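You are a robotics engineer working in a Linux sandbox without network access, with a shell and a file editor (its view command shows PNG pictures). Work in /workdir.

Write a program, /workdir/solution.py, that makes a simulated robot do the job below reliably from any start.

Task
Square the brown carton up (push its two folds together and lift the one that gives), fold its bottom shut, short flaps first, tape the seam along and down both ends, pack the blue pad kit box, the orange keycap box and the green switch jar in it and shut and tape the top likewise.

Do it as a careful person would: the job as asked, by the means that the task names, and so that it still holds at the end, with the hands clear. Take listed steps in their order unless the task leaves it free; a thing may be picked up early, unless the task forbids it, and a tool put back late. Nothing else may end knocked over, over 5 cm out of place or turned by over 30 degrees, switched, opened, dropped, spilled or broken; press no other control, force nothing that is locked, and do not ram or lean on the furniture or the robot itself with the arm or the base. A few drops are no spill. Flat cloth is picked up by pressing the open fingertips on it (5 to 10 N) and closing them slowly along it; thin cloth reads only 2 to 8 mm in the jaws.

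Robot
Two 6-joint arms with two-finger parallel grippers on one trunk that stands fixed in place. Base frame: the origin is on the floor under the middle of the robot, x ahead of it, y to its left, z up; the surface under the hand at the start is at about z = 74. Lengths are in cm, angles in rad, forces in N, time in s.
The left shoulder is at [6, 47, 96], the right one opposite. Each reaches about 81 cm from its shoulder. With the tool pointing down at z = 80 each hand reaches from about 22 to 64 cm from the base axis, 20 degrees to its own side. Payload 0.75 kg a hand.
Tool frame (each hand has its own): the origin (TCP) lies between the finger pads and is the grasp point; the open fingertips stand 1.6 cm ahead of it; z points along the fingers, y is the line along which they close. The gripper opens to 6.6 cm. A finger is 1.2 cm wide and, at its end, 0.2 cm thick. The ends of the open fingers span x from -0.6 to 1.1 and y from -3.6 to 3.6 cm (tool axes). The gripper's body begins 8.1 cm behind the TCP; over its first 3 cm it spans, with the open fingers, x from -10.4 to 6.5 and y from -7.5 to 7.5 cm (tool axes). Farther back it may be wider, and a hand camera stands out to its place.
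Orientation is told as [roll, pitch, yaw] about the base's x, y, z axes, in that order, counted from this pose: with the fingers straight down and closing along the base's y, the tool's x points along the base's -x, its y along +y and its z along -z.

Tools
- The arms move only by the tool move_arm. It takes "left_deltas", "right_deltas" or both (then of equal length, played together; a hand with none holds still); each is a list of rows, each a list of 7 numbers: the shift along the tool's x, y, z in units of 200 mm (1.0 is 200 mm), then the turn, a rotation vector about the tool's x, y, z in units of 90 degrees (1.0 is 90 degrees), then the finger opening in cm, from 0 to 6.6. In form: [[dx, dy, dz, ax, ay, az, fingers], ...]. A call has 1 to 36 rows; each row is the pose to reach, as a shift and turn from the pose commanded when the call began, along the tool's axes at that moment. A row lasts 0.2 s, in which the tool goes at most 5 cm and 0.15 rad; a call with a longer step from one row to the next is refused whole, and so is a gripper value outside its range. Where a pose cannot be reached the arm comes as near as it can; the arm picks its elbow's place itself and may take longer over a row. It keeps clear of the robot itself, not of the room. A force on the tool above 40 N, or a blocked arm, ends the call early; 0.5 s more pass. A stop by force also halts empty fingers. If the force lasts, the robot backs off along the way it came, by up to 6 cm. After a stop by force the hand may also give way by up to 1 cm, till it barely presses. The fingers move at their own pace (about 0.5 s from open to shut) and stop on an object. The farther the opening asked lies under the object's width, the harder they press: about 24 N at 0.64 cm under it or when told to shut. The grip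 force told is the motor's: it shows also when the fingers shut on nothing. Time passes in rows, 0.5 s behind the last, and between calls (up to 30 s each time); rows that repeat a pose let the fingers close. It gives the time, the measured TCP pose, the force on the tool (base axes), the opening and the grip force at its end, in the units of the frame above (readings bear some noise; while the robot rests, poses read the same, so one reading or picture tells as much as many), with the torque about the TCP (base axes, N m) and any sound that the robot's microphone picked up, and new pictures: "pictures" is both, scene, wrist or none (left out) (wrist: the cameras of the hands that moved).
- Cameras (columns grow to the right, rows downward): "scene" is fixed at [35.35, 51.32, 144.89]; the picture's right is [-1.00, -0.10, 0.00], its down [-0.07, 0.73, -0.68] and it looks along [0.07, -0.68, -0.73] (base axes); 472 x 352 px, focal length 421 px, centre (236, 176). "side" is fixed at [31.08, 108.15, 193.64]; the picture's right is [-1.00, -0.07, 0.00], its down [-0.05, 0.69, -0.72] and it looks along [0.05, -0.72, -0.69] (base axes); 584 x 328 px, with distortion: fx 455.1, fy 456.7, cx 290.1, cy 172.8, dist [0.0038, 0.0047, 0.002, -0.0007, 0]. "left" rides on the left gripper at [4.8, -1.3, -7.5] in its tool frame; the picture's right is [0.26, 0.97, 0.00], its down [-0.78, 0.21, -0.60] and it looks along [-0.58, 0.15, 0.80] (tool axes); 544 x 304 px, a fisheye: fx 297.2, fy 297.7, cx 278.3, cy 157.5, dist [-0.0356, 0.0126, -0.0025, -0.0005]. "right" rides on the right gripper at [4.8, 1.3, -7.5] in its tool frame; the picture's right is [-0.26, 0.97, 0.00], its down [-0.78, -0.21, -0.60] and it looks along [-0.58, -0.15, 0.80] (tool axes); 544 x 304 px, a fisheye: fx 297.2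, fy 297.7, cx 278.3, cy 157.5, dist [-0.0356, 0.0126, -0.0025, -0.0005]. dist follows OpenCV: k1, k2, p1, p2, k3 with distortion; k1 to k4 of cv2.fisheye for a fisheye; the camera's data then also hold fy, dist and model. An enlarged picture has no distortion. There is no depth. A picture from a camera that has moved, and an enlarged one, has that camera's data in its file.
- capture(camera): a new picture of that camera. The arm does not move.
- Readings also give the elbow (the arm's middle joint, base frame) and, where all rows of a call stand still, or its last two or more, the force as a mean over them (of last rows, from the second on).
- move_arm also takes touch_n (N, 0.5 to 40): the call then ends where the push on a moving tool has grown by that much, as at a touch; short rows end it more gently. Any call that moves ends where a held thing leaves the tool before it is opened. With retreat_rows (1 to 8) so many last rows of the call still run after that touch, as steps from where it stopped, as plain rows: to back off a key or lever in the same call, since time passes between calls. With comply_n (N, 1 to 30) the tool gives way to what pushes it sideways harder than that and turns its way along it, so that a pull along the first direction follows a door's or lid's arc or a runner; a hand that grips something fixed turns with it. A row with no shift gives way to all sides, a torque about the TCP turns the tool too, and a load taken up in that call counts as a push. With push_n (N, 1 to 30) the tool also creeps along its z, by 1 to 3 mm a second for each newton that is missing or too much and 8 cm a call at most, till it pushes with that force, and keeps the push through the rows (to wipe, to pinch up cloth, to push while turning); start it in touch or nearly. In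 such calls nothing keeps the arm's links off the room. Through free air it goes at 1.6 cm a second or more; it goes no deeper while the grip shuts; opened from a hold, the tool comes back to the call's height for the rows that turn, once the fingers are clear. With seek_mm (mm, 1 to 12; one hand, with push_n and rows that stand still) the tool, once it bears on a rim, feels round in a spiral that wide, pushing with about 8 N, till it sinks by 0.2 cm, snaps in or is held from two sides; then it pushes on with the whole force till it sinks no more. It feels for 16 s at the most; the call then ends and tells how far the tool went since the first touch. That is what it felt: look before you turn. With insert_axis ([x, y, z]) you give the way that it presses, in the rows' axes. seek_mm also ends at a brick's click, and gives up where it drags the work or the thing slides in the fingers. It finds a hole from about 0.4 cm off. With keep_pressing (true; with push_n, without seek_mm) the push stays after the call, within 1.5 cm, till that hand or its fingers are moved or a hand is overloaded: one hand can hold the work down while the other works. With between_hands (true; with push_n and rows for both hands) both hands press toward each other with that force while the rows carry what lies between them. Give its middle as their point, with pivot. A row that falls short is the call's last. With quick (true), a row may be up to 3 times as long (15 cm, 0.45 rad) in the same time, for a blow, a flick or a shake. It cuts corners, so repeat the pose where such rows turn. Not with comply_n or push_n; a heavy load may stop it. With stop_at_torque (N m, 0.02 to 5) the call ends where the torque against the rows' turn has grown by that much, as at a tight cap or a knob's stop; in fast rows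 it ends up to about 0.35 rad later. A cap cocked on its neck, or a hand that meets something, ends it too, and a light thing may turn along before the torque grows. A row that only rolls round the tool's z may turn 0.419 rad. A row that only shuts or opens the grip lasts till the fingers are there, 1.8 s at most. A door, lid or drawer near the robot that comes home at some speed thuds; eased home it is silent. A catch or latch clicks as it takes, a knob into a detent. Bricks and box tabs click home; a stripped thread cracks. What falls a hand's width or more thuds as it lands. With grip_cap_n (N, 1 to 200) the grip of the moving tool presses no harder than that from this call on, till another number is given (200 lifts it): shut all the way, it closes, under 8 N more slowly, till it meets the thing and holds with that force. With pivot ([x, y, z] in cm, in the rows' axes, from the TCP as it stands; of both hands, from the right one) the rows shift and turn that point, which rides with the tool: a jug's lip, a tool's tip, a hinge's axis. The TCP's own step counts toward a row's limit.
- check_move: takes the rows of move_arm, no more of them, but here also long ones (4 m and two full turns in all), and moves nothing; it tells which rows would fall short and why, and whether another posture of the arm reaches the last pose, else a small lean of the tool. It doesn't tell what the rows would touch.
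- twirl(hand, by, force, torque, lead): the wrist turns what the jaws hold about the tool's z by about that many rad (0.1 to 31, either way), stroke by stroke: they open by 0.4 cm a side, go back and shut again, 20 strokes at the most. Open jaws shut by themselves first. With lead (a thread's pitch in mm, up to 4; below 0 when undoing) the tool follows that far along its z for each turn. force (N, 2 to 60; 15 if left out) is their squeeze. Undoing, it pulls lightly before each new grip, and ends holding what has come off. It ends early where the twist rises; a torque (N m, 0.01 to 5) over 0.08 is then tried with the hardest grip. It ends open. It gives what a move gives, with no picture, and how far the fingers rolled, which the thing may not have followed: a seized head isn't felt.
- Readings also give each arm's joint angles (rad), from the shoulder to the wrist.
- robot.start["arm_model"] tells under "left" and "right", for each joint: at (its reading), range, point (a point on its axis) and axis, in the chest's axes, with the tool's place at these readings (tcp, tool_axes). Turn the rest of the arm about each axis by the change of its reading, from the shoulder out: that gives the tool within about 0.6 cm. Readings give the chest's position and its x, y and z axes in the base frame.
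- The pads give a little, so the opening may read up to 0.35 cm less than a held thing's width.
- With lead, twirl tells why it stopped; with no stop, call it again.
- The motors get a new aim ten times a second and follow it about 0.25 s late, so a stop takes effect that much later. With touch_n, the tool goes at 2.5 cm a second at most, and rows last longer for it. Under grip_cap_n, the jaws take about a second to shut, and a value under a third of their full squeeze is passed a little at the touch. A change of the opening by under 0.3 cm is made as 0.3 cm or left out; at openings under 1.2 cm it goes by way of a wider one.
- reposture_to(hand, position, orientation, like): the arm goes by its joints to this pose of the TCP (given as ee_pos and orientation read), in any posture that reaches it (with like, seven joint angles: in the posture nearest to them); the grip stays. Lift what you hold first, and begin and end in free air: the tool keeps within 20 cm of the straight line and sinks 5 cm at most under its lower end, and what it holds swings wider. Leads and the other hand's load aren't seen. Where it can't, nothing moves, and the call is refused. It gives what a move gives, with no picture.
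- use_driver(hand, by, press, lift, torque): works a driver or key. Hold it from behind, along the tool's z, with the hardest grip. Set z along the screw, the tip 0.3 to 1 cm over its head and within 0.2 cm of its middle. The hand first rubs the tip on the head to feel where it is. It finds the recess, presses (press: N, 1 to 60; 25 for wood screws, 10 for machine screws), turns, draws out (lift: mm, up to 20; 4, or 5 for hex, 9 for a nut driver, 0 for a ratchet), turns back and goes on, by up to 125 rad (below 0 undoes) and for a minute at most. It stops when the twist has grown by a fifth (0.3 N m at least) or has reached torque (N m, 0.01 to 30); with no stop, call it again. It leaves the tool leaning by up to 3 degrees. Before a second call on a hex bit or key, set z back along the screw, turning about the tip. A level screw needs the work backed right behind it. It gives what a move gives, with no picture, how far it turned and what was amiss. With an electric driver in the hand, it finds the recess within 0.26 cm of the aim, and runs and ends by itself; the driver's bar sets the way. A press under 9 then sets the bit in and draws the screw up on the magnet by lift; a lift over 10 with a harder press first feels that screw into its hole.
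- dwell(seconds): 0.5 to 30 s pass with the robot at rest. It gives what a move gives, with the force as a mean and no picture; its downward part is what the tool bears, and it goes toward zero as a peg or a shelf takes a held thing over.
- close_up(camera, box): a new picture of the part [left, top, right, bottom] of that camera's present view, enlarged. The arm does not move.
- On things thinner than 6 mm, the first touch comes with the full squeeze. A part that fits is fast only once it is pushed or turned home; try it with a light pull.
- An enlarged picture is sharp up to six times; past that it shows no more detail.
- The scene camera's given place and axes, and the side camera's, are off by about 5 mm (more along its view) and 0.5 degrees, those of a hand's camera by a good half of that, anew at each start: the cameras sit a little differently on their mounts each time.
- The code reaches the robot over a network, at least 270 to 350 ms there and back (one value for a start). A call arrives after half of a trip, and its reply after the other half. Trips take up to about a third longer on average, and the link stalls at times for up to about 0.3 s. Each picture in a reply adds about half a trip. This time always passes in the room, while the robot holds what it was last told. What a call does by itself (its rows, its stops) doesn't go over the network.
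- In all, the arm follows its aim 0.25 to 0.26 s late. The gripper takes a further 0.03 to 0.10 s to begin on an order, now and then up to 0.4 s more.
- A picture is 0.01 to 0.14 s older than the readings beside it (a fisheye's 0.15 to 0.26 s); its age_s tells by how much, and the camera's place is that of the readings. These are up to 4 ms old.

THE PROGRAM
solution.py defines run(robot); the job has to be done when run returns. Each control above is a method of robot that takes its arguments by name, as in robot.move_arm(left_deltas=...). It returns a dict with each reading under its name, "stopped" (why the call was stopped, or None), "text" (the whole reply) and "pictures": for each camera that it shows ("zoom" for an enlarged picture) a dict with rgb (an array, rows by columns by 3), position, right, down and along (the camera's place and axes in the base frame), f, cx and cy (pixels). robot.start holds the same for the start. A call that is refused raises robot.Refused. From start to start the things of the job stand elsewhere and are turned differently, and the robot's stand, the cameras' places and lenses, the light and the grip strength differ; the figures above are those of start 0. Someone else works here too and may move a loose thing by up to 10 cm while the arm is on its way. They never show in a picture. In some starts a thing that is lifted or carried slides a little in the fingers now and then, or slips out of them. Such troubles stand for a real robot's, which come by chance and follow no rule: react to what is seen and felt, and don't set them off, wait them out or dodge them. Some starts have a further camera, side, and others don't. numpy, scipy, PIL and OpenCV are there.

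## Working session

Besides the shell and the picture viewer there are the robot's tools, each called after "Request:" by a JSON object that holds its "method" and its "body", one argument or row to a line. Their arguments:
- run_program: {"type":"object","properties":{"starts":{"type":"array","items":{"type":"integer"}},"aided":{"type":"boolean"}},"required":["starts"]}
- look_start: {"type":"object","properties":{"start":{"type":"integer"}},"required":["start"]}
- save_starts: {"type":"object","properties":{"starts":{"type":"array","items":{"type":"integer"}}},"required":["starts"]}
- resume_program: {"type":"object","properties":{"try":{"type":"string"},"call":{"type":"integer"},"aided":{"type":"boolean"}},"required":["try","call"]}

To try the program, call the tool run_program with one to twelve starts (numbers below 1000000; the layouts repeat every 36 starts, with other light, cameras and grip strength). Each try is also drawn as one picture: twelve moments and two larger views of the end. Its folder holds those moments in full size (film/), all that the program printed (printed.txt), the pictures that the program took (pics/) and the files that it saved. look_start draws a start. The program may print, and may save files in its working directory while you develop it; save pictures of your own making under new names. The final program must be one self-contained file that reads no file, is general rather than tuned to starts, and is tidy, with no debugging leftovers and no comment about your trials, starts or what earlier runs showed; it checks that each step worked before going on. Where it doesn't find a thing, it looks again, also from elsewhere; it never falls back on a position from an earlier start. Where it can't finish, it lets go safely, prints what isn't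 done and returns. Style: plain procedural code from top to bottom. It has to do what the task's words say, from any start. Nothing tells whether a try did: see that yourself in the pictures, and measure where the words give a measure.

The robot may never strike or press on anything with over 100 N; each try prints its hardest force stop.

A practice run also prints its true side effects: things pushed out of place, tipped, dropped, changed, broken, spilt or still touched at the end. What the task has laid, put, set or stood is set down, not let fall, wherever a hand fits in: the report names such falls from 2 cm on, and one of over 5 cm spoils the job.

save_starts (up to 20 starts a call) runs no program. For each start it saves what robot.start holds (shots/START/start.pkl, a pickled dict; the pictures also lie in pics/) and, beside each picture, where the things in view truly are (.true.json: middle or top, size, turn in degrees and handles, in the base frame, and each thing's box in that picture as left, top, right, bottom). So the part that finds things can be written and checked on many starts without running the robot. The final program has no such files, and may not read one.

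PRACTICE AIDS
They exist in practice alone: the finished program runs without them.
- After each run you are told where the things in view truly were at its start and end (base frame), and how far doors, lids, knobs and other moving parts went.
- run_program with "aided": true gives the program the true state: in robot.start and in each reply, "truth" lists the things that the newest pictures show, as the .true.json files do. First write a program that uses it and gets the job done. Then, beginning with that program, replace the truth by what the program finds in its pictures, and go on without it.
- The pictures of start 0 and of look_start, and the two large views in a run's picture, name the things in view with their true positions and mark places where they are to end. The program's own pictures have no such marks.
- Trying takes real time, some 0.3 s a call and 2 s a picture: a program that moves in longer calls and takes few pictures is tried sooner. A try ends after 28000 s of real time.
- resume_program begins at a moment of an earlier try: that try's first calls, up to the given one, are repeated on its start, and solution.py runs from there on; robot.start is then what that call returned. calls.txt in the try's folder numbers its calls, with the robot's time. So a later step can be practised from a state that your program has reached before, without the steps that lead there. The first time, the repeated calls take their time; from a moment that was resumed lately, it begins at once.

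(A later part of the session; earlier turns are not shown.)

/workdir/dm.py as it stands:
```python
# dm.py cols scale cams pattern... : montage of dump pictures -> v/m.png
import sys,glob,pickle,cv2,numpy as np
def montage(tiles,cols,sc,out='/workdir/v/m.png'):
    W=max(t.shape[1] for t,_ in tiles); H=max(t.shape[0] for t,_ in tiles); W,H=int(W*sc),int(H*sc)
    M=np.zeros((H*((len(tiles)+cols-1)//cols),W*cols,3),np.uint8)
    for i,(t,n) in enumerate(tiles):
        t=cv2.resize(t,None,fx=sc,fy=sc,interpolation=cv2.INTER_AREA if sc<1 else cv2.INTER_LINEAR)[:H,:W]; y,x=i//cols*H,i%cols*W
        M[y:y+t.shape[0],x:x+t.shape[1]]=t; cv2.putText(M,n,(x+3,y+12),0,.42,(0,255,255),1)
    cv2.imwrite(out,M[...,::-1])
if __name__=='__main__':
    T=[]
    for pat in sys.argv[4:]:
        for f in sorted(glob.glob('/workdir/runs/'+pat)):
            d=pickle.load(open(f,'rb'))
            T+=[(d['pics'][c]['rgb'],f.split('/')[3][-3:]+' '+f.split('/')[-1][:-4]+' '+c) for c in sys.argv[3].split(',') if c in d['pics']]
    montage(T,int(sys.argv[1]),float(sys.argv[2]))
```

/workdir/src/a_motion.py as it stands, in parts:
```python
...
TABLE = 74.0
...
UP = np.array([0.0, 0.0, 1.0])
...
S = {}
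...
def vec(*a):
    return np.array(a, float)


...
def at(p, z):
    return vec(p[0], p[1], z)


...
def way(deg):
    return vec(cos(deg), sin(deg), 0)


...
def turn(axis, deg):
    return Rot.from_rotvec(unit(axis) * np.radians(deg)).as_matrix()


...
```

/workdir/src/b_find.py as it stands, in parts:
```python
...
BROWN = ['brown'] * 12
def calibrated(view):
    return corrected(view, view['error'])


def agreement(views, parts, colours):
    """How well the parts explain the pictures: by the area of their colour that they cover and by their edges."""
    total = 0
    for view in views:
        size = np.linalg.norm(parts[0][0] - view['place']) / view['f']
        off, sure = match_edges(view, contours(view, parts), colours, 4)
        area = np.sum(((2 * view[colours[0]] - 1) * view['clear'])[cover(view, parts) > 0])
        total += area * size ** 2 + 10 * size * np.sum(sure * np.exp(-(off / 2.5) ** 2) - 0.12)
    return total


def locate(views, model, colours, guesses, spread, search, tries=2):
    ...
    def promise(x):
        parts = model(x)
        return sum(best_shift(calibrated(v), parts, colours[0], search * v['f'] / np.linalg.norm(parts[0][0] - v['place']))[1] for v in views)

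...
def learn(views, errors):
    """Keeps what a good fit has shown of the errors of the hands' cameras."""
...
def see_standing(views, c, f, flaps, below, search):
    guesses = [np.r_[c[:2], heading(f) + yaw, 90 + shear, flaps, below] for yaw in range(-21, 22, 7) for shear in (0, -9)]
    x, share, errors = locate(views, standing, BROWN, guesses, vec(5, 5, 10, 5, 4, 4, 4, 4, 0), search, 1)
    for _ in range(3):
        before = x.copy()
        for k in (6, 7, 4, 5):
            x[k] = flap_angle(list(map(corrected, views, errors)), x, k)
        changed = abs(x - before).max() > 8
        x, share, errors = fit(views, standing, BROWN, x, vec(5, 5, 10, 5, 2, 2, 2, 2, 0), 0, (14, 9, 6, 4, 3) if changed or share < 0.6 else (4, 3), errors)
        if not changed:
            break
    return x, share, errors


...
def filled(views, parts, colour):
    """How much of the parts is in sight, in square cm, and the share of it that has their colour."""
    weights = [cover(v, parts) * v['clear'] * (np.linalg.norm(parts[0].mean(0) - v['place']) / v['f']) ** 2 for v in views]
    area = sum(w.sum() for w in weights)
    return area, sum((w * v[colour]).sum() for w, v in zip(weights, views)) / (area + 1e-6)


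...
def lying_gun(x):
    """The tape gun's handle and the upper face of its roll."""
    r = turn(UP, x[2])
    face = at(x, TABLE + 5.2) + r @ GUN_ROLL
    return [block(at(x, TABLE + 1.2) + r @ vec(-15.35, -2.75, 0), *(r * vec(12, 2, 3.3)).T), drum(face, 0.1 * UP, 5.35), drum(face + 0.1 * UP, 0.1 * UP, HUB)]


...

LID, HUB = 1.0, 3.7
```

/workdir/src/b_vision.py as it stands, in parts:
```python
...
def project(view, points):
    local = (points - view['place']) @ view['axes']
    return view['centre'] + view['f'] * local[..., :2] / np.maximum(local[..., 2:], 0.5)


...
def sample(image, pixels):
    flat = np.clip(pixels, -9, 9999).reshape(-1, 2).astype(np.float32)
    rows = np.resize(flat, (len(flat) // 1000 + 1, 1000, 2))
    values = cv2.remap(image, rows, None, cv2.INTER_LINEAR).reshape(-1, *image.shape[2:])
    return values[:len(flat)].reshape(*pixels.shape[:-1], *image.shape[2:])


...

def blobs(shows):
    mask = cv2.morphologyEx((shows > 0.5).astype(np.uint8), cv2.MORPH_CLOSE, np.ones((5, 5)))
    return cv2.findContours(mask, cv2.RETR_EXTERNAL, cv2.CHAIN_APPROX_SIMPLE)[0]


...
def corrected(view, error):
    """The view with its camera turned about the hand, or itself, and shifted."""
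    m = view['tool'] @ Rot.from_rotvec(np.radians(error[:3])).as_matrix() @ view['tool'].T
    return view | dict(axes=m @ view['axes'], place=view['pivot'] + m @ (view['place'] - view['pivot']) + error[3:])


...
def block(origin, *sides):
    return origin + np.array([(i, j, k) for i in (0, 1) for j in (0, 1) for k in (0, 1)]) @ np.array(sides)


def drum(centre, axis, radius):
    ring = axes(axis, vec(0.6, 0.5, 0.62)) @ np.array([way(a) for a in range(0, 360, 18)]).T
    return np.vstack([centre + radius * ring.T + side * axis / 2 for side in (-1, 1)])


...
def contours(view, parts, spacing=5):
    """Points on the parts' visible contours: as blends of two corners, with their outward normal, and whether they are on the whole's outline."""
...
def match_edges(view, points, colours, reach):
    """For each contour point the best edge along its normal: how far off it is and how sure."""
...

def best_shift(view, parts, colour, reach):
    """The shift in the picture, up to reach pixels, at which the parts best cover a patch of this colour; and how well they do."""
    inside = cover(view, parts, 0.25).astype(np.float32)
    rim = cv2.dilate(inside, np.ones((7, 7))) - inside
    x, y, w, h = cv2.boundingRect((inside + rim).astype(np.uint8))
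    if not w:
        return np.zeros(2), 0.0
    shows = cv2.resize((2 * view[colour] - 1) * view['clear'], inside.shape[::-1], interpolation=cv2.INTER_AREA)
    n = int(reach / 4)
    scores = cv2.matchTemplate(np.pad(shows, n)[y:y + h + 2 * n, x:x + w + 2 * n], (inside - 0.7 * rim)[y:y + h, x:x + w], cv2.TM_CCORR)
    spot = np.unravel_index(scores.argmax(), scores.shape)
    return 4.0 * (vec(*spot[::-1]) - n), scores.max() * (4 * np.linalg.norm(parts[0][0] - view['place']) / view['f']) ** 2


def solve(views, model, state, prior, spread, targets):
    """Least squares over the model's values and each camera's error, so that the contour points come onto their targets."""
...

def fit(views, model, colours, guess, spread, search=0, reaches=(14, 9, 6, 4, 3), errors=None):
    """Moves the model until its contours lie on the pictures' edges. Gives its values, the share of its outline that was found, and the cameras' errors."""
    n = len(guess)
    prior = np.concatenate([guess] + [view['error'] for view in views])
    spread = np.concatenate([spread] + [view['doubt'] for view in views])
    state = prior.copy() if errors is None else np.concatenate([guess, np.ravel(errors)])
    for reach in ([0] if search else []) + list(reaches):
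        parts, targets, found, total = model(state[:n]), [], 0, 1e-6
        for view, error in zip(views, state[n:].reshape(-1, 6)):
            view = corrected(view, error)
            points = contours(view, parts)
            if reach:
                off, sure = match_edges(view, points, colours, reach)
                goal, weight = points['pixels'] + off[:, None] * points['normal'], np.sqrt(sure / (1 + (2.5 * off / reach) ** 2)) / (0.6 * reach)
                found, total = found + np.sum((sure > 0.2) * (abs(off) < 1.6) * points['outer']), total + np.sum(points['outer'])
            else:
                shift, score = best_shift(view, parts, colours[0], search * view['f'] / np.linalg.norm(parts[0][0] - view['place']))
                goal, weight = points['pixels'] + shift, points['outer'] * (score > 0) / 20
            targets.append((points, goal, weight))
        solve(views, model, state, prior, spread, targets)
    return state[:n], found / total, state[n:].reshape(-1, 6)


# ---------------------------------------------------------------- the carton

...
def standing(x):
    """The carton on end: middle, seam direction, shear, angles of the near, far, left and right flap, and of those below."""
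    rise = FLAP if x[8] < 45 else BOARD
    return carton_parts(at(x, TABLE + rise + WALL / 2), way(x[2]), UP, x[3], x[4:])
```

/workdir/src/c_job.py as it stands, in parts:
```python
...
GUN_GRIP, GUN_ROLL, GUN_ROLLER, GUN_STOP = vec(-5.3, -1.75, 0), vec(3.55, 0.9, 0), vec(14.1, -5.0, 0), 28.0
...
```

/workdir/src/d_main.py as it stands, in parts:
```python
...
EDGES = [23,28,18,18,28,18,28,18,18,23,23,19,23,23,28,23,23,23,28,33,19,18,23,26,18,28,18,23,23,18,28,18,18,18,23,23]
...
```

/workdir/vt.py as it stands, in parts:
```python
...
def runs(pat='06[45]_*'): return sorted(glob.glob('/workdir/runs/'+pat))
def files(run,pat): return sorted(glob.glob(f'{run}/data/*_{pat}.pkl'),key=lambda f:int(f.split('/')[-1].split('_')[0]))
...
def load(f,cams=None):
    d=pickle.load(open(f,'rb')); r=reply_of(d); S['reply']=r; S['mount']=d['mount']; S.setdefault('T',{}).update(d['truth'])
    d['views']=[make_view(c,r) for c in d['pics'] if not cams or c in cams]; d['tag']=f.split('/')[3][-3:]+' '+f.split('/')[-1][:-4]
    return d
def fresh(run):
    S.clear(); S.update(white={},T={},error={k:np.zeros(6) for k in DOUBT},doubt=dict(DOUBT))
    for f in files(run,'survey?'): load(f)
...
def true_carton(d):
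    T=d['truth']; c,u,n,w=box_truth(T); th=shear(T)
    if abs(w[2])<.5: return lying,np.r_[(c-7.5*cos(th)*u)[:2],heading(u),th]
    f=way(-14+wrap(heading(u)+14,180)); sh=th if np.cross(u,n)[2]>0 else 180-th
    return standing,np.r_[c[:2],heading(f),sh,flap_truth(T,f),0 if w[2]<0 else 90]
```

View /workdir/v/m.png

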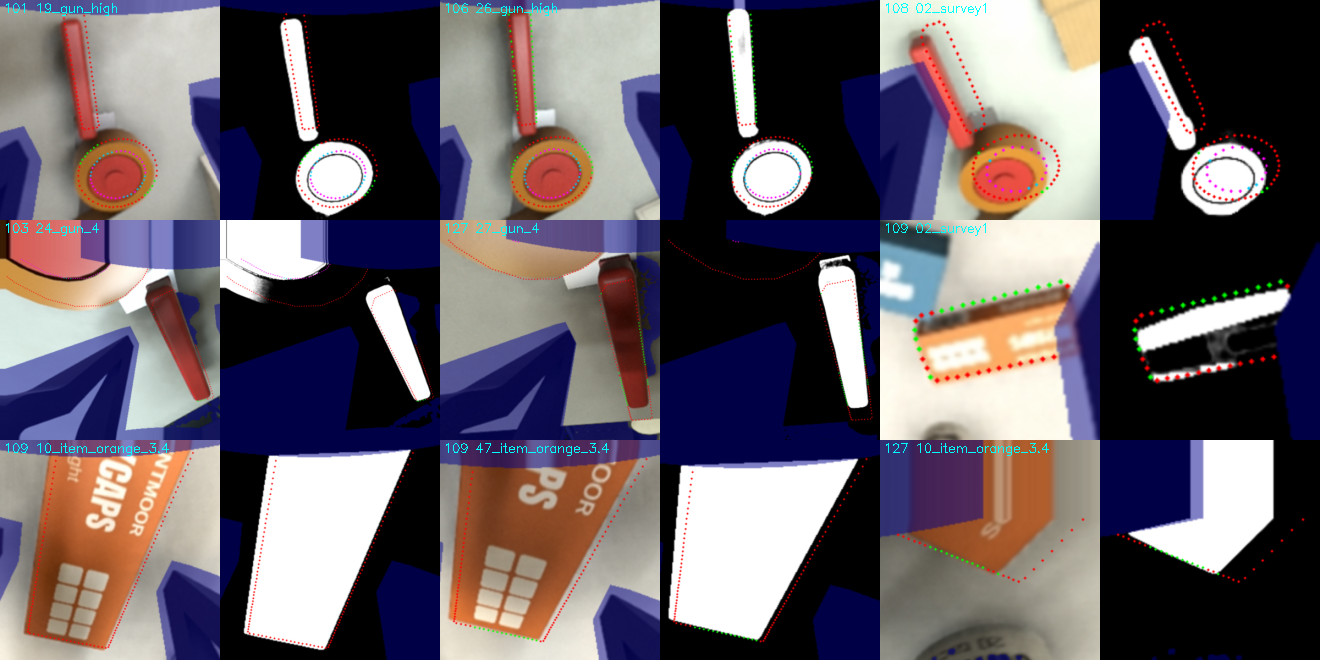

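```bash
cd /workdir; python3 - <<'E'
s=open('/workdir/src/b_vision.py').read()
s=s.replace("(4 * np.linalg.norm(parts[0][0] - view['place']) / view['f']) ** 2","(4 * grain(view, parts)) ** 2")
s=s.replace("search * view['f'] / np.linalg.norm(parts[0][0] - view['place']))","search)")
s=s.replace('''def best_shift(view, parts, colour, reach):
    """The shift in the picture, up to reach pixels,''','''def best_shift(view, parts, colour, reach):
    """The shift in the picture, by up to reach cm,''').replace("n = int(reach / 4)","n = int(reach / grain(view, parts) / 4)")
s=s.replace('''def blobs(''','''def grain(view, parts):
    """The size of a pixel on these parts."""
    return np.linalg.norm(np.vstack(parts).mean(0) - view['place']) / view['f']


def blobs(''')
open('/workdir/src/b_vision.py','w').write(s)
s=open('/workdir/src/b_find.py').read()
s=s.replace("size = np.linalg.norm(parts[0][0] - view['place']) / view['f']","size = grain(view, parts)")
s=s.replace("""        parts = model(x)
        return sum(best_shift(calibrated(v), parts, colours[0], search * v['f'] / np.linalg.norm(parts[0][0] - v['place']))[1] for v in views)""","""        parts = model(x)
        return sum(best_shift(calibrated(v), parts, colours[0], search)[1] for v in views)""")
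s=s.replace("(np.linalg.norm(parts[0].mean(0) - v['place']) / v['f']) ** 2","grain(v, parts) ** 2")
open('/workdir/src/b_find.py','w').write(s)
E
cat > t12.py <<'E'
from vt import *
out=[]
for run in runs('06[45]_*'):
    fresh(run); d=load(files(run,'tube')[0]); m,tr=true_carton(d); x,sh,E=fit(d['views'],m,BROWN,tr,vec(8,8,12,10),4); learn(d['views'],E)
    F=files(run,'gun_*')[:3]
    if not F: continue
    D=[load(f) for f in F]; V=[d['views'][0] for d in D]; t=S['T']['red tape gun']; c=t['centre']; r=turn(UP,t['yaw'])
    def m(x):
        face=at(c,TABLE+x[6])+r@vec(x[7],x[8],0)
        return [block(at(c,TABLE+1.2)+r@vec(x[0],x[2]-x[3]/2,0),*(r*vec(x[1]-x[0],x[3],x[4]-1.2)).T),drum(face,.1*UP,x[9]),drum(face+.1*UP,.1*UP,x[5])]
    x0=vec(-15.35,-3.35,-1.75,2,4.5,3.7,5.2,3.55,.9,5.35)
    x,sh,E=fit(V,m,['gun']*3,x0,vec(1,1,.3,.3,.3,.3,.1,.2,.2,.2),2,(20,14,9,6,4,3)); out.append(x); print(x,round(sh,2),E[2]-V[2]['error'])
print(np.mean(out,0).round(2).tolist())
E
python3 t12.py
```

```text
[-15.2  -2.7  -1.8   2.1   4.4   3.9   5.2   3.5   0.9   5.4] 0.73 [-0.5  1.2  0.3  0.  -0.1  0.3]
[-15.2  -2.5  -1.6   2.1   4.5   3.9   5.2   3.8   0.8   5.4] 0.72 [-1.7  1.1 -0.5  0.1  0.   0.2]
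[-15.4  -3.   -1.7   2.2   4.5   3.9   5.2   3.7   0.9   5.5] 0.67 [-0.4  2.5 -0.7 -0.2  0.  -0. ]
[-15.4  -2.7  -1.8   2.1   4.5   3.9   5.2   3.4   0.9   5.5] 0.7 [-0.4  1.6  1.7  0.1 -0.1  0.1]
[-15.8  -2.4  -1.7   2.1   4.4   4.    5.2   3.6   1.    5.6] 0.77 [-0.2  0.1 -1.8 -0.4 -0.1 -0.2]
[-15.   -2.6  -1.6   2.    4.7   3.9   5.1   3.7   0.9   5.4] 0.74 [-0.2  1.5 -0.6 -1.2  0.4  0.8]
[-15.4  -2.7  -1.8   2.1   4.5   3.8   5.2   3.6   0.9   5.5] 0.73 [-0.3  1.5  1.  -0.1  0.1 -0. ]
[-15.2  -2.4  -1.5   2.    4.6   3.9   5.2   3.8   1.    5.4] 0.74 [-1.2  0.3 -1.7 -1.4 -0.1  0.5]
[-14.7  -2.2  -1.7   2.1   4.3   3.9   5.2   3.6   0.9   5.4] 0.75 [-0.8 -1.3 -1.3 -0.5  0.2  0.1]
[-15.24, -2.58, -1.69, 2.08, 4.49, 3.88, 5.19, 3.64, 0.92, 5.47]
```

```bash
cd /workdir; python3 - <<'E'
s=open('/workdir/src/b_find.py').read()
s=s.replace("vec(-15.35, -2.75, 0), *(r * vec(12, 2, 3.3)).T), drum(face, 0.1 * UP, 5.35), drum(face + 0.1 * UP, 0.1 * UP, HUB)]","vec(-15.3, -2.75, 0), *(r * vec(12.7, 2.05, 3.3)).T), drum(face, 0.1 * UP, 5.45), drum(face + 0.1 * UP, 0.1 * UP, 3.9)]")
s=s.replace("LID, HUB = 1.0, 3.7\n","""LID = 1.0


def bare_table(views):
    \"\"\"A map, two cells to the cm, of where some view shows nothing but the table's top for a cm around.\"\"\"
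    cells = np.stack(np.meshgrid(np.arange(200) / 2, np.arange(300) / 2 - 75, TABLE, indexing='ij'), -1)[:, :, 0]
    bare = np.zeros((200, 300), np.uint8)
    for view in map(calibrated, views):
        rough = cv2.morphologyEx(view['light'], cv2.MORPH_GRADIENT, np.ones((3, 3)))
        plain = view['seen'] * (np.hypot(view['a'], view['b']) < 0.11) * (view['light'] > -0.8) * (rough < 0.12)
        bare |= cv2.erode((sample(cv2.erode(plain.astype(np.float32), np.ones((2, 2))), project(view, cells)) > 0.9).astype(np.uint8), np.ones((3, 3)))
    return cv2.morphologyEx(bare, cv2.MORPH_OPEN, np.ones((3, 3)))


def table_edge(bare):
    return np.median(np.argmax(np.r_[bare[24:80, 70:220], np.ones((1, 150))], 0)) / 2 + 11
""")
open('/workdir/src/b_find.py','w').write(s)
E
cat > t13.py <<'E'
from vt import *
T=[]; EDGES=[23,28,18,18,28,18,28,18,18,23,23,19,23,23,28,23,23,23,28,33,19,18,23,26,18,28,18,23,23,18,28,18,18,18,23,23]
for run in runs('06[45]_*'):
    fresh(run); d=load(files(run,'tube')[0]); m,tr=true_carton(d); x,sh,E=fit(d['views'],m,BROWN,tr,vec(8,8,12,10),4); learn(d['views'],E)
    V=load(files(run,'tube')[0])['views']+sum((load(f)['views'] for f in files(run,'survey?')),[])
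    B=bare_table(V); e=EDGES[int(run[-3:])%36]; print(run[-3:],e,table_edge(B))
    im=np.dstack([B*200]*3).astype(np.uint8); im[2*e,:,0]=255; im[:,2*(75+33),2]=255
    T.append((im[::-1,::-1].copy(),run[-3:]))
montage(T,4,1.1)
E
python3 t13.py; python3 t10.py '06[45]_*' | grep -v '065_100.*blue'
```

```text
100 23 21.0
101 18 19.5
103 18 15.75
108 23 24.5
109 28 28.5
127 33 34.0
100 23 21.0
104 18 18.0
105 18 18.5
106 23 24.0
110 18 18.0
127 33 34.0
064_101 57_gun_4 red  [ 1.6 -0.4  0.2] False 76.9
064_103 03_survey2 oran None False 75.3
064_103 03_survey2 gree None False 76.2
064_103 23_gun_10 red  [ 1.9 -0.4 -0.9] False 76.9
064_103 24_gun_4 red  [ 1.6 -0.6 -0.6] False 76.9
064_108 03_survey2 blue None False 75.9
064_109 02_survey1 oran None False 75.3
064_109 03_survey2 blue None False 75.9
064_109 10_item_orange_3.4 oran None False 75.3
064_109 47_item_orange_3.4 oran [-0.3 -1.5 -0. ] False 75.3
064_109 60_gun_4 red  [1.6 0.2 0.8] False 76.9
064_127 10_item_orange_3.4 oran None False 75.3
065_105 03_survey2 blue None False 75.9
065_105 03_survey2 oran None False 75.3
065_105 03_survey2 gree None False 76.2
065_105 25_gun_10 red  [-2.4  0.5 -0.5] False 76.9
065_105 26_gun_4 red  [ 1.6 -0.5 -0.8] False 76.9
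065_105 61_gun_4 red  [ 1.6 -0.5 -1.9] False 76.9
065_106 03_survey2 oran [-0.1  0.9 -3.2] True 75.3
065_106 28_gun_4 red  [ 1.5 -0.8  1.2] False 76.9
065_106 62_gun_4 red  [ 1.5 -0.7  1.6] False 76.9
065_110 03_survey2 oran None False 75.3
065_110 03_survey2 gree None False 76.2
065_110 26_gun_4 red  [ 1.8  0.1 -1.2] False 76.9
065_110 61_gun_4 red  [ 1.8  0.1 -0.7] False 76.9
065_127 13_item_green_8 gree None False 76.2
065_127 26_gun_10 red  [ 1.6  0.4 -1.3] False 76.9
('gun10', 'red ') 12 [-0.2  0.1 -0.2  0.2] [0.3 0.4 0.9]
('gun4', 'red ') 6 [ 0.4 -0.1 -0.5  0.2] [0.4 0.2 1.2]
('gunhigh', 'red ') 15 [-0.   0.2  0.3  0.4] [0.3 0.5 0.5]
('item3.4', 'blue') 21 [ 0.1 -0.2 -1.1  0. ] [0.4 0.4 1.7]
('item3.4', 'gree') 14 [-0.1 -0.2  0.   0.1] [0.3 0.3 0. ]
('item3.4', 'oran') 15 [-0.  -0.1 -0.7  0. ] [0.2 0.3 1.6]
('item8', 'blue') 21 [-0.  -0.2 -0.9  0. ] [0.3 0.4 1.5]
('item8', 'gree') 13 [-0.1 -0.1  0.   0.1] [0.3 0.2 0. ]
('item8', 'oran') 18 [-0.   0.  -0.7  0. ] [0.2 0.2 1.6]
('look', 'blue') 21 [ 0.  -0.  -0.3  0.1] [0.3 0.3 0.8]
('look', 'gree') 14 [-0.2  0.3  0.   0.1] [0.3 0.2 0. ]
('look', 'oran') 18 [ 0.   0.2 -0.3  0.1] [0.4 0.2 0.6]
('survey1', 'blue') 12 [ 0.2  0.2 -0.   0.1] [0.4 0.4 0.6]
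('survey1', 'gree') 12 [-0.2  0.3  0.   0.1] [0.3 0.4 0. ]
('survey1', 'oran') 11 [0.2 0.2 0.1 0.2] [0.4 0.4 0.5]
('survey1', 'red ') 10 [-0.4 -0.1  0.5  0.4] [0.6 0.6 0.8]
('survey2', 'blue') 9 [0.3 0.5 0.1 0.2] [0.2 0.4 0.3]
('survey2', 'gree') 9 [-0.3  0.9  0.   0.1] [0.4 0.5 0. ]
('survey2', 'oran') 8 [ 0.1  0.7 -0.3  0.1] [0.4 0.3 0.5]
```

View /workdir/v/m.png

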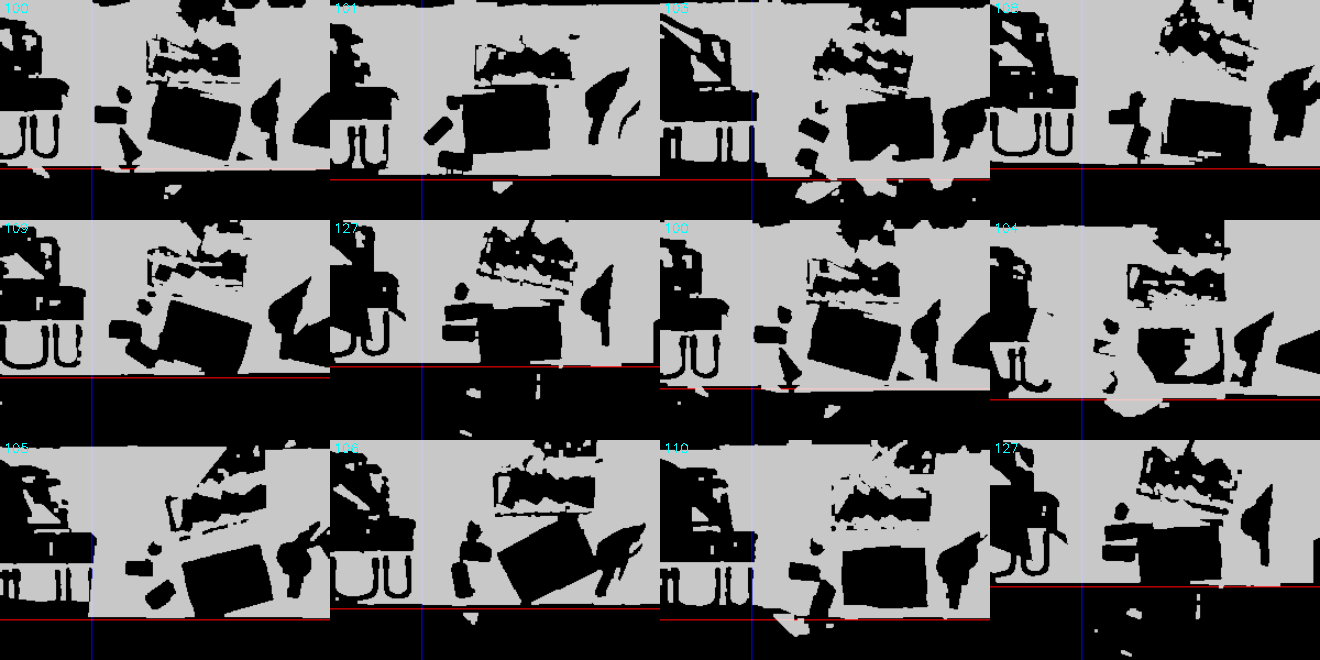

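```bash
cd /workdir; python3 - <<'E'
s=open('/workdir/src/b_vision.py').read()
old=s[s.index("def fit("):s.index("# ---------------------------------------------------------------- the carton")]
new='''def fit(views, model, colours, guess, spread, search=0, errors=None, capture=2.0):
    """Moves the model until its contours lie on the pictures' edges. Gives its values, the share of its outline that was found, and the cameras' errors."""
    n = len(guess)
    prior = np.concatenate([guess] + [view['error'] for view in views])
    spread = np.concatenate([spread] + [view['doubt'] for view in views])
    state = prior.copy() if errors is None else np.concatenate([guess, np.ravel(errors)])
    widest = min(capture / min(grain(view, model(guess)) for view in views), 48)
    for reach in [0] * bool(search) + [r for r in (48, 34, 22, 14, 9, 6) if r < 1.2 * widest] + [4, 3]:
        parts, targets, found, total = model(state[:n]), [], 0, 1e-6
        for view, error in zip(views, state[n:].reshape(-1, 6)):
            view = corrected(view, error)
            points = contours(view, parts)
            if reach:
                off, sure = match_edges(view, points, colours, reach)
                goal, weight = points['pixels'] + off[:, None] * points['normal'], np.sqrt(sure / (1 + (2.5 * off / reach) ** 2)) / (0.6 * reach)
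                found, total = found * 0 + 0 if False else found, total
                hits = (sure > 0.2) * (abs(off) < max(1.6, 0.15 / grain(view, parts)))
                found, total = found + np.sum(hits * points['outer']), total + np.sum(points['outer'])
            else:
                shift, score = best_shift(view, parts, colours[0], search)
                goal, weight = points['pixels'] + shift, points['outer'] * (score > 0) / 20
            targets.append((points, goal, weight))
        solve(views, model, state, prior, spread, targets)
    return state[:n], found / total, state[n:].reshape(-1, 6)


'''.replace("                found, total = found * 0 + 0 if False else found, total\n","")
s=s.replace(old,new)
s=s.replace("    flat = np.clip(pixels","    if not pixels.size:\n        return np.zeros(pixels.shape[:-1] + image.shape[2:])\n    flat = np.clip(pixels")
open('/workdir/src/b_vision.py','w').write(s)
s=open('/workdir/src/b_find.py').read()
s=s.replace("0, (14, 9, 6, 4, 3) if changed or share < 0.6 else (4, 3), errors)","0, errors, 2 * (changed or share < 0.6))")
s=s.replace("(view['light'] > -0.8)","(view['light'] > -0.65)")
open('/workdir/src/b_find.py','w').write(s)
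E
export OMP_NUM_THREADS=1 OPENBLAS_NUM_THREADS=1;  python3 t10.py '06[45]_*' | grep -v '065_100.*blue\|survey2'; python3 - <<'E'
from vt import *
T=[]
for run in ('064_start101','065_start105'):
  run='/workdir/runs/'+run; fresh(run)
  for f in files(run,'held_*')[:6]:
    d=load(f); T+=[(v['rgb'].astype(np.uint8)[20:380,100:620],d['tag']) for v in d['views'] if v['name']=='left']
montage(T,3,.85)
E
```

```text
064_101 57_gun_4 red  [ 1.6 -0.5 -0.1] False 76.9
064_103 23_gun_10 red  [ 1.9 -0.4 -0.9] False 76.9
064_103 24_gun_4 red  [ 1.7 -0.8 -0.9] False 76.9
064_108 28_gun_4 red  [ 1.8 -0.5 -0.9] False 76.9
064_109 02_survey1 oran None False 75.3
064_109 60_gun_4 red  [1.6 0.2 0.8] False 76.9
064_127 10_item_orange_3.4 oran None False 75.3
065_105 26_gun_4 red  [ 1.6 -0.5 -1. ] False 76.9
065_105 61_gun_4 red  [ 1.6 -0.5 -1.9] False 76.9
065_110 26_gun_4 red  [ 1.7  0.1 -1.4] False 76.9
065_110 61_gun_4 red  [ 1.8  0.1 -0.7] False 76.9
065_127 13_item_green_8 gree None False 76.2
065_127 26_gun_10 red  [ 1.6  0.4 -1.3] False 76.9
('gun10', 'red ') 13 [-0.2  0.1 -0.2  0.2] [0.4 0.4 0.9]
('gun4', 'red ') 7 [ 0.2 -0.1  0.2  0.2] [0.5 0.2 1.5]
('gunhigh', 'red ') 15 [-0.   0.2  0.2  0.4] [0.3 0.5 0.5]
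('item3.4', 'blue') 21 [-0.  -0.2 -1.1  0.1] [0.2 0.4 1.7]
('item3.4', 'gree') 14 [-0.1 -0.2  0.   0.1] [0.3 0.3 0. ]
('item3.4', 'oran') 17 [-0.1 -0.1 -0.6  0.1] [0.2 0.3 1.6]
('item8', 'blue') 21 [-0.  -0.2 -0.9  0.1] [0.3 0.4 1.5]
('item8', 'gree') 13 [-0.1 -0.1  0.   0.1] [0.3 0.2 0. ]
('item8', 'oran') 18 [-0.   0.  -0.7  0.1] [0.2 0.2 1.6]
('look', 'blue') 21 [ 0.  -0.  -0.3  0.1] [0.3 0.2 0.8]
('look', 'gree') 14 [-0.2  0.3  0.   0.1] [0.3 0.2 0. ]
('look', 'oran') 18 [ 0.   0.2 -0.3  0.1] [0.4 0.2 0.6]
('survey1', 'blue') 12 [ 0.2  0.1 -0.   0.1] [0.4 0.4 0.6]
('survey1', 'gree') 12 [-0.2  0.3  0.   0.1] [0.3 0.4 0. ]
('survey1', 'oran') 11 [0.2 0.2 0.1 0.1] [0.4 0.4 0.5]
('survey1', 'red ') 10 [-0.4 -0.1  0.5  0.4] [0.6 0.6 0.8]
```

View /workdir/v/m.png

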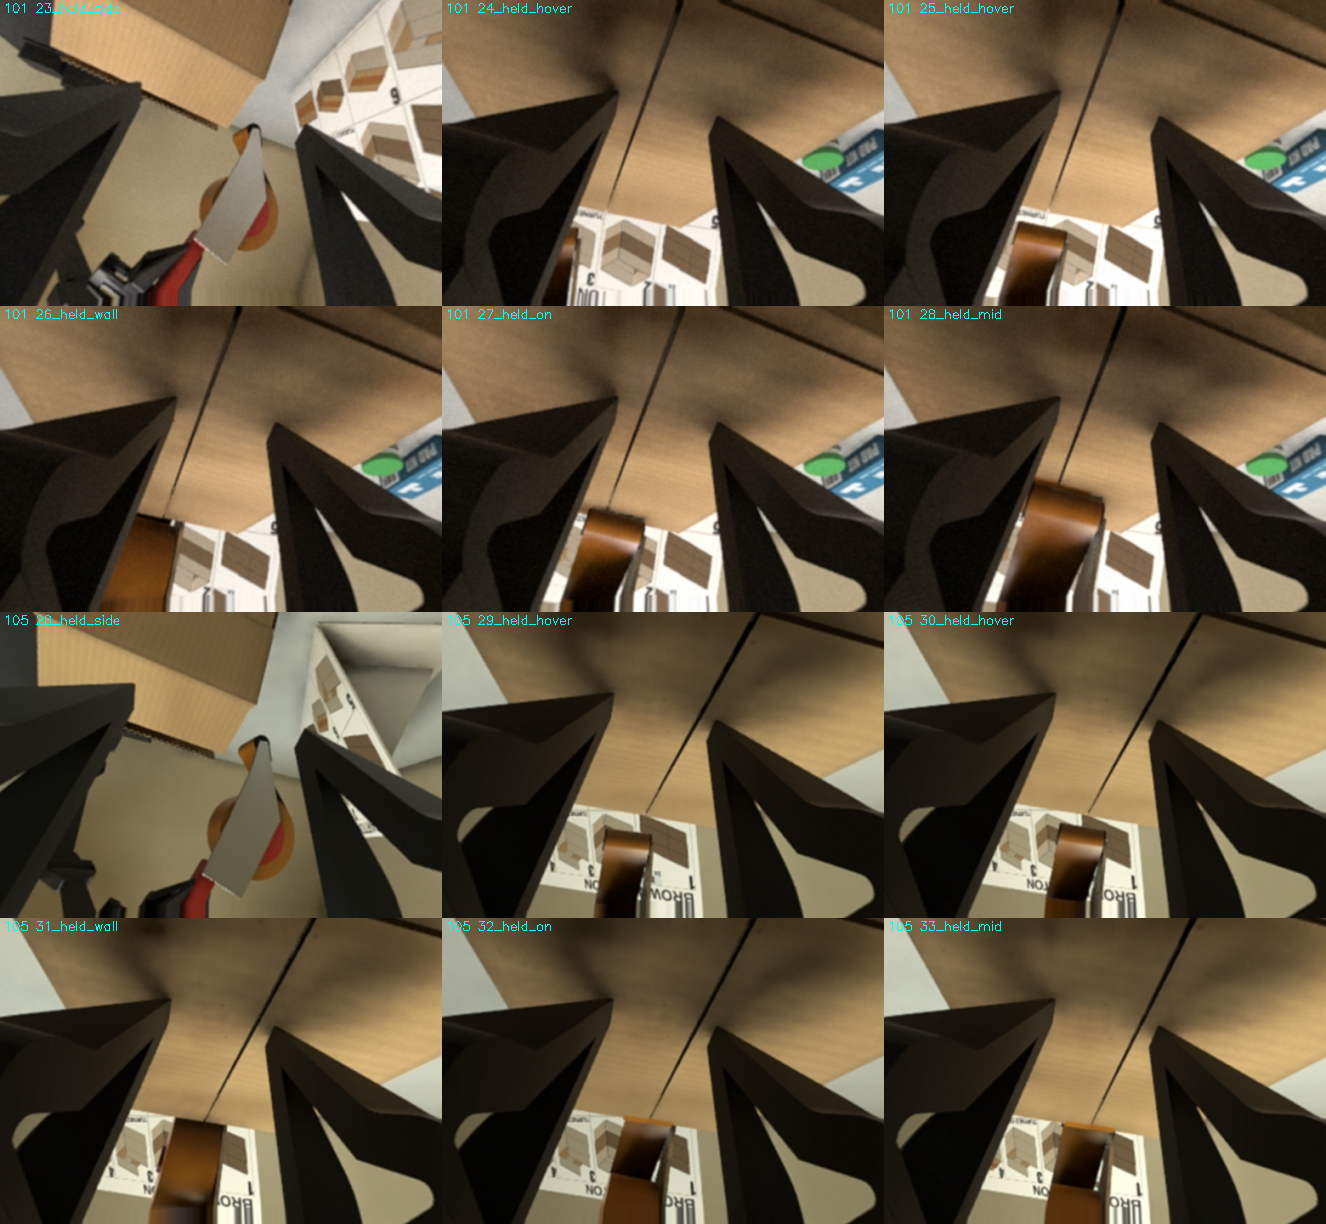

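```bash
cd /workdir; for r in 064_start101 064_start103 064_start109 065_start100 065_start105 065_start106 065_start110 065_start127; do echo "# $r"; grep -E "^ +(sight|lean)|^ +(hover|wall|on|mid|end|tilt|near|off) r|^(hold|on|mid|end|closed):" runs/$r/log.txt | head -28 | python3 -c "
import sys,re
o=''
for l in sys.stdin:
    l=re.sub(r'\s+',' ',l.strip()).replace('[ ','[')
    if re.match(r'(hover|wall|on|mid|end|tilt|near|off) r',l): o+='\n'+l.split()[0]+' '+re.search(r'err=\[.*?\]',l).group(0)
    elif l.startswith('sight'): o+=' | S'+l[10:].replace('side ','').replace('roller ','')
    elif l.startswith('lean'): o+=' '+l[5:].replace('side ','').replace('roller ','')
    else: o+=' {'+re.search(r'c=\[.*?\] az=\S+',l).group(0)+'}'
    if l.startswith('closed'): break
print(o)"; done
```

```text
# 064_start101
 {c=[35.1 -5.6 86.6] az=167} | S 19.5 10.5 [16.1 -4.6 2.2] | S 17.4 0.8 [14.8 -0.3 1.6]
hover err=[0.1 -0. -0.1] 17.9 0.7 [15.1 -0.2 1.3]
wall err=[2.3 -1.7 0.4] 15.5 1.3 [12.7 -1.5 -7.1]
on err=[0.2 -0.3 2.1] 12.2 -1.1 [9.5 0.3 1. ] {c=[35. -5.9 86.6] az=166} | S 12.2 -1.1 [9.4 0.2 1. ]
mid err=[0.3 -0.3 2.2] 12.4 -0.5 [3.6 0.2 1. ] {c=[35. -5.9 86.6] az=166}
end err=[0.3 -0.2 2.3] 11.5 -1.0 [-9.2 0.5 1. ] {c=[35. -5.7 86.6] az=166}
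tilt err=[-0.2 0. 0.4] 57.6 2.5 [-14.7 -0.6 -1.7]
near err=[-1.4 0.3 0.5] 53.3 0.9 [-11.4 -0.2 -8.2]
off err=[-0.2 -0.3 0.9] 6.4 0.2 [-7.4 -0.1 6.7] {c=[36.1 -5.6 86.6] az=170}
# 064_start103
 {c=[34.2 -5.1 86.6] az=162} | S 17.6 8.5 [15.7 -3.7 1.4] | S 17.2 1.3 [14.9 -0.4 1.5]
hover err=[0.1 0. 0. ] 17.8 -0.6 [14.9 0.2 1.7]
wall err=[2.4 -1.7 0.3] 15.7 -0.0 [12.5 -0.8 -7. ]
on err=[0.7 -0.9 1.8] 14.4 -2.9 [11. 0.5 0.9] {c=[34.2 -5.1 86.6] az=162} | S 14.5 -2.4 [11. 0.2 0.9]
mid err=[0.6 -0.5 1.9] 13.7 -1.4 [4.5 0.8 1. ] {c=[34.2 -5.1 86.6] az=162}
end err=[0.7 -0.4 1.8] 13.1 -1.2 [-8. 1. 1.] {c=[34.2 -5.1 86.6] az=162}
tilt err=[0.1 0.1 0.3] 57.8 -0.2 [-14.6 1. -0.8]
near err=[-1.3 0.3 0.5] 51.6 -3.2 [-12.1 1.7 -7.7]
off err=[0.1 -0.4 0.8] 5.3 -2.0 [-7.2 0.9 6.9] {c=[34.9 -4.8 86.6] az=164}
# 064_start109
 {c=[36.3 -5.8 86.6] az=164} | S 15.2 5.4 [14.6 -2.4 2.1] | S 17.8 1.4 [15.1 -0.5 1.4]
hover err=[-0.1 0.2 -0. ] 17.4 -0.3 [14.6 0.2 1.4]
wall err=[1.9 -1.5 0.6] 16.7 0.4 [12.6 -1.1 -6.9]
on err=[0.8 -0.6 1.5] 16.9 -2.1 [11.7 0.4 0.5] {c=[36.3 -5.9 86.6] az=164} | S 16.6 -1.3 [11.6 0.1 0.5]
mid err=[0.2 -0.3 2.2] 14.3 0.5 [4. 0.1 1. ] {c=[36.3 -5.8 86.6] az=164}
end err=[0.2 -0.3 2.4] 12.8 0.3 [-9.1 0.2 1. ] {c=[36.3 -5.7 86.6] az=164}
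tilt err=[-0.3 -0. 0.7] 59.0 5.2 [-14. -1.5 -1.7]
near err=[-1.9 0.5 0.6] 52.4 2.2 [-11.6 -0.8 -9.1]
off err=[-0.5 -0.3 0.9] 6.6 -0.5 [-7.8 0.3 6.5] {c=[37.4 -5.4 86.6] az=168}
# 065_start100
 {c=[34.9 -5.2 86.6] az=167} | S 21.2 6.9 [17.2 -3.1 1.6] | S 17.3 0.2 [14.5 0.1 1.5]
hover err=[-0.2 0.2 0.1] 18.3 -0.1 [15. 0.2 1.5]
wall err=[2.3 -1.7 0.4] 16.9 1.0 [13. -1.5 -7.1]
on err=[0.5 -0.5 2.1] 15.4 -1.9 [11.2 0.3 0.9] {c=[34.7 -5.4 86.6] az=166} | S 15.3 -2.5 [11.1 0.4 0.9]
mid err=[0.1 -0.2 2. ] 14.9 -0.5 [4.6 0.4 0.9] {c=[34.7 -5.4 86.6] az=166}
end err=[0.2 -0.2 1.9] 13.4 -0.8 [-8.3 0.7 1. ] {c=[34.8 -5.1 86.6] az=166}
tilt err=[-0.5 -0. 0.5] 57.8 -0.8 [-15.4 0.8 -0.4]
near err=[-0.9 0.1 0.4] 51.8 -3.3 [-12. 1.8 -7.6]
off err=[-0.3 -0.3 0.9] 5.7 -0.3 [-7.3 0.2 6.7] {c=[35.6 -4.9 86.6] az=170}
# 065_start105
 {c=[35. -4.5 86.6] az=161} | S 19.1 2.9 [15.6 -1.1 2. ] | S 18.1 0.6 [15.1 -0.2 1.5]
hover err=[-0.1 -0. -0.1] 17.2 0.2 [14.7 -0. 1.1]
wall err=[2.1 -2. -0.1] 16.1 -0.8 [12.7 -0.7 -8.2]
on err=[1.3 -1.2 0.2] 16.4 -1.6 [12.4 -0. -1.6] {c=[34.6 -4.5 86.6] az=162} | S 15.9 -1.4 [12.2 -0.2 -1.6]
mid err=[4.4 -3.1 0.6] 21.4 0.2 [11.7 -0.8 -0.8] {c=[34. -4.8 87. ] az=162}
end err=[0.8 -0.6 2.7] 16.3 -2.2 [-6.9 1.3 0.9] {c=[29.2 -1.1 86.6] az=173}
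tilt err=[0.1 -0.1 1.8] 60.2 1.5 [-14. 0.2 1. ]
near err=[0.4 0.8 3.3] 72.8 1.7 [-6.2 1.2 1. ]
off err=[-0.1 -0.5 0.7] 7.8 8.3 [-6.8 -3.5 5.8] {c=[28.9 0.2 86.6] az=177}
# 065_start106
 {c=[35.4 -5.2 86.6] az=166} | S 16.9 9.9 [15.1 -4.4 2.2] | S 17.4 0.8 [14.8 -0.3 1.6]
hover err=[0.1 -0.1 -0.3] 17.9 0.7 [15.1 -0.3 1.1]
wall err=[2. -1.7 0.3] 16.2 1.7 [12.7 -1.8 -7.4]
on err=[0.1 -0.4 2.2] 12.1 -0.5 [9.4 -0.1 1. ] {c=[35.4 -5.4 86.6] az=166} | S 11.6 -0.4 [9.2 -0.2 1. ]
mid err=[0.3 -0.4 2.3] 12.4 -0.5 [3.6 0.2 1. ] {c=[35.4 -5.4 86.6] az=166}
end err=[0.3 -0.4 2.4] 10.7 -0.8 [-9.5 0.3 1. ] {c=[35.4 -5.3 86.6] az=166}
tilt err=[-0.2 -0.1 0.4] 57.1 3.1 [-14.5 -0.9 -2.1]
near err=[-1.5 0.2 0.4] 52.6 1.6 [-11.4 -0.6 -8.8]
off err=[-0.1 -0.4 0.8] 6.0 0.9 [-7.5 -0.3 6.4] {c=[36.7 -5.1 86.6] az=171}
# 065_start110
 {c=[35.3 -5.2 86.6] az=161} | S 19.3 7.9 [15.7 -3. 2.3] | S 17.4 0.5 [14.7 -0.2 1.4]
hover err=[-0. -0.1 -0.2] 17.4 0.5 [14.8 -0.2 1.3]
wall err=[2.3 -2.1 0.3] 15.1 0.5 [12.6 -1.3 -7.3]
on err=[0.1 -0.6 2.2] 13.0 -2.0 [9.8 0.4 1. ] {c=[35.3 -5.2 86.6] az=161} | S 13.0 -2.0 [9.7 0.3 1. ]
mid err=[0.1 -0.4 2.2] 12.6 -1.2 [3.7 0.6 1. ] {c=[35.3 -5.1 86.6] az=161}
end err=[0.3 -0.5 2.2] 10.9 -1.4 [-9.5 0.7 1. ] {c=[35.3 -5.1 86.6] az=161}
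tilt err=[-0.2 0. 0.5] 56.6 -0.8 [-15.7 0.8 -1.3]
near err=[-1.1 0.2 0.4] 53.0 -1.3 [-12.1 0.9 -7.8]
off err=[-0. -0.3 0.9] 6.8 -0.1 [-7.1 0.4 6.7] {c=[35.8 -5.1 86.6] az=163}
# 065_start127
 {c=[37.2 -4. 86.6] az=162} | S 19.6 13.0 [16.7 -5.8 2.2] | S 16.7 1.8 [14.7 -0.5 1.2]
hover err=[0.1 -0.1 0.1] 17.3 1.0 [14.8 -0.3 1.4]
wall err=[2.2 -1.7 0.6] 15.5 1.6 [12.5 -1.6 -6.8]
on err=[1.4 -1.2 1.2] 15.1 1.0 [12. -1.1 0.2] {c=[37.2 -4.1 86.6] az=162} | S 15.1 1.0 [11.9 -1.1 0.2]
mid err=[0.2 -0.2 2. ] 13.6 4.6 [4.2 -1.1 1.1] {c=[37.2 -4. 86.6] az=162}
end err=[0.4 -0.4 1.9] 11.8 4.6 [-8.4 -1.2 1.2] {c=[37.1 -4. 86.7] az=162}
tilt err=[0. 0. 0.7] 59.0 5.3 [-14.1 -0.6 0.4]
near err=[0. 0.7 2.7] 72.7 6.3 [-6.5 0.2 1. ]
off err=[-0. -0.5 1. ] 7.0 6.7 [-6.4 -2.2 7.2] {c=[39. -4.6 86.6] az=170}
```

```bash
cd /workdir; cat >> vt.py <<'E'
def true_gun(d,f):
    g=d['truth'].get('red tape gun'); l=np.cross(UP,f); F=np.column_stack([f,l,UP]); e=F.T@(vec(*g['handles'][0])-vec(*g['centre']))
    le=np.degrees(np.arctan2(-e[0],e[2]))-10.6; side=np.degrees(np.arcsin(e[1]/9.35))
    return vec(*g['centre']),F@turn((1,0,0),-side)@turn((0,1,0),-le)@np.array([[0,1,0],[0,0,-1],[-1,0,0.]]),le,side
def calib(run):
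    fresh(run); d=load(files(run,'tube')[0]); m,tr=true_carton(d); x,sh,E=fit(d['views'],m,BROWN,tr,vec(8,8,12,10),4); learn(d['views'],E)
E
cat > t14.py <<'E'
from vt import *
T=[]
for run in ('064_start101','065_start106','065_start110'):
    run='/workdir/runs/'+run; calib(run)
    d=load(files(run,'held_side')[0]); m,tr=true_carton(d); f=way(tr[2]); p,R,le,side=true_gun(d,f); V=d['views']
    def model(x): return standing(tr)+[drum(p+R@GUN_ROLL,4.8*R[:,2],5.45)]
    x,sh,E=fit(V,model,BROWN+['gun'],np.zeros(1),np.zeros(1),3); v=corrected(V[0],E[0]); print(sh,le,side,E[0])
    for z in (-2.75,):
        gx,gy=np.meshgrid(np.arange(-17,18,.05),np.arange(-8,8,.05)); P=p+np.stack([gx,gy,gx*0+z],-1)@R.T
        im=np.clip(sample(v['rgb'],project(v,P))*1.3,0,255).astype(np.uint8)
        for k in range(-16,18,2): im[:,int((k+17)/.05)]=im[:,int((k+17)/.05)]*.6+(0,90,90) if k else (255,255,0)
        for k in range(-6,8,2): im[int((k+8)/.05)]=im[int((k+8)/.05)]*.6+(0,90,90) if k else (255,255,0)
        T.append((im,d['tag']))
    T.append((cv2.resize(V[1]['rgb'].astype(np.uint8),None,fx=.9,fy=.9),'scene'))
montage(T,2,1)
E
python3 t14.py
```

```text
0.565573768173878 19.659315994744468 9.929066806428056 [ 1.9 -2.2 -3.5  0.   0.4  0.4]
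0.6936619693885142 16.9898015137588 10.527295526049109 [ 0.5 -0.6  0.2  0.3 -0.1  0.1]
0.6804511252614619 19.774425990372144 7.6825040526811375 [ 0.5 -3.  -1.2  0.3  0.3  0.6]
```

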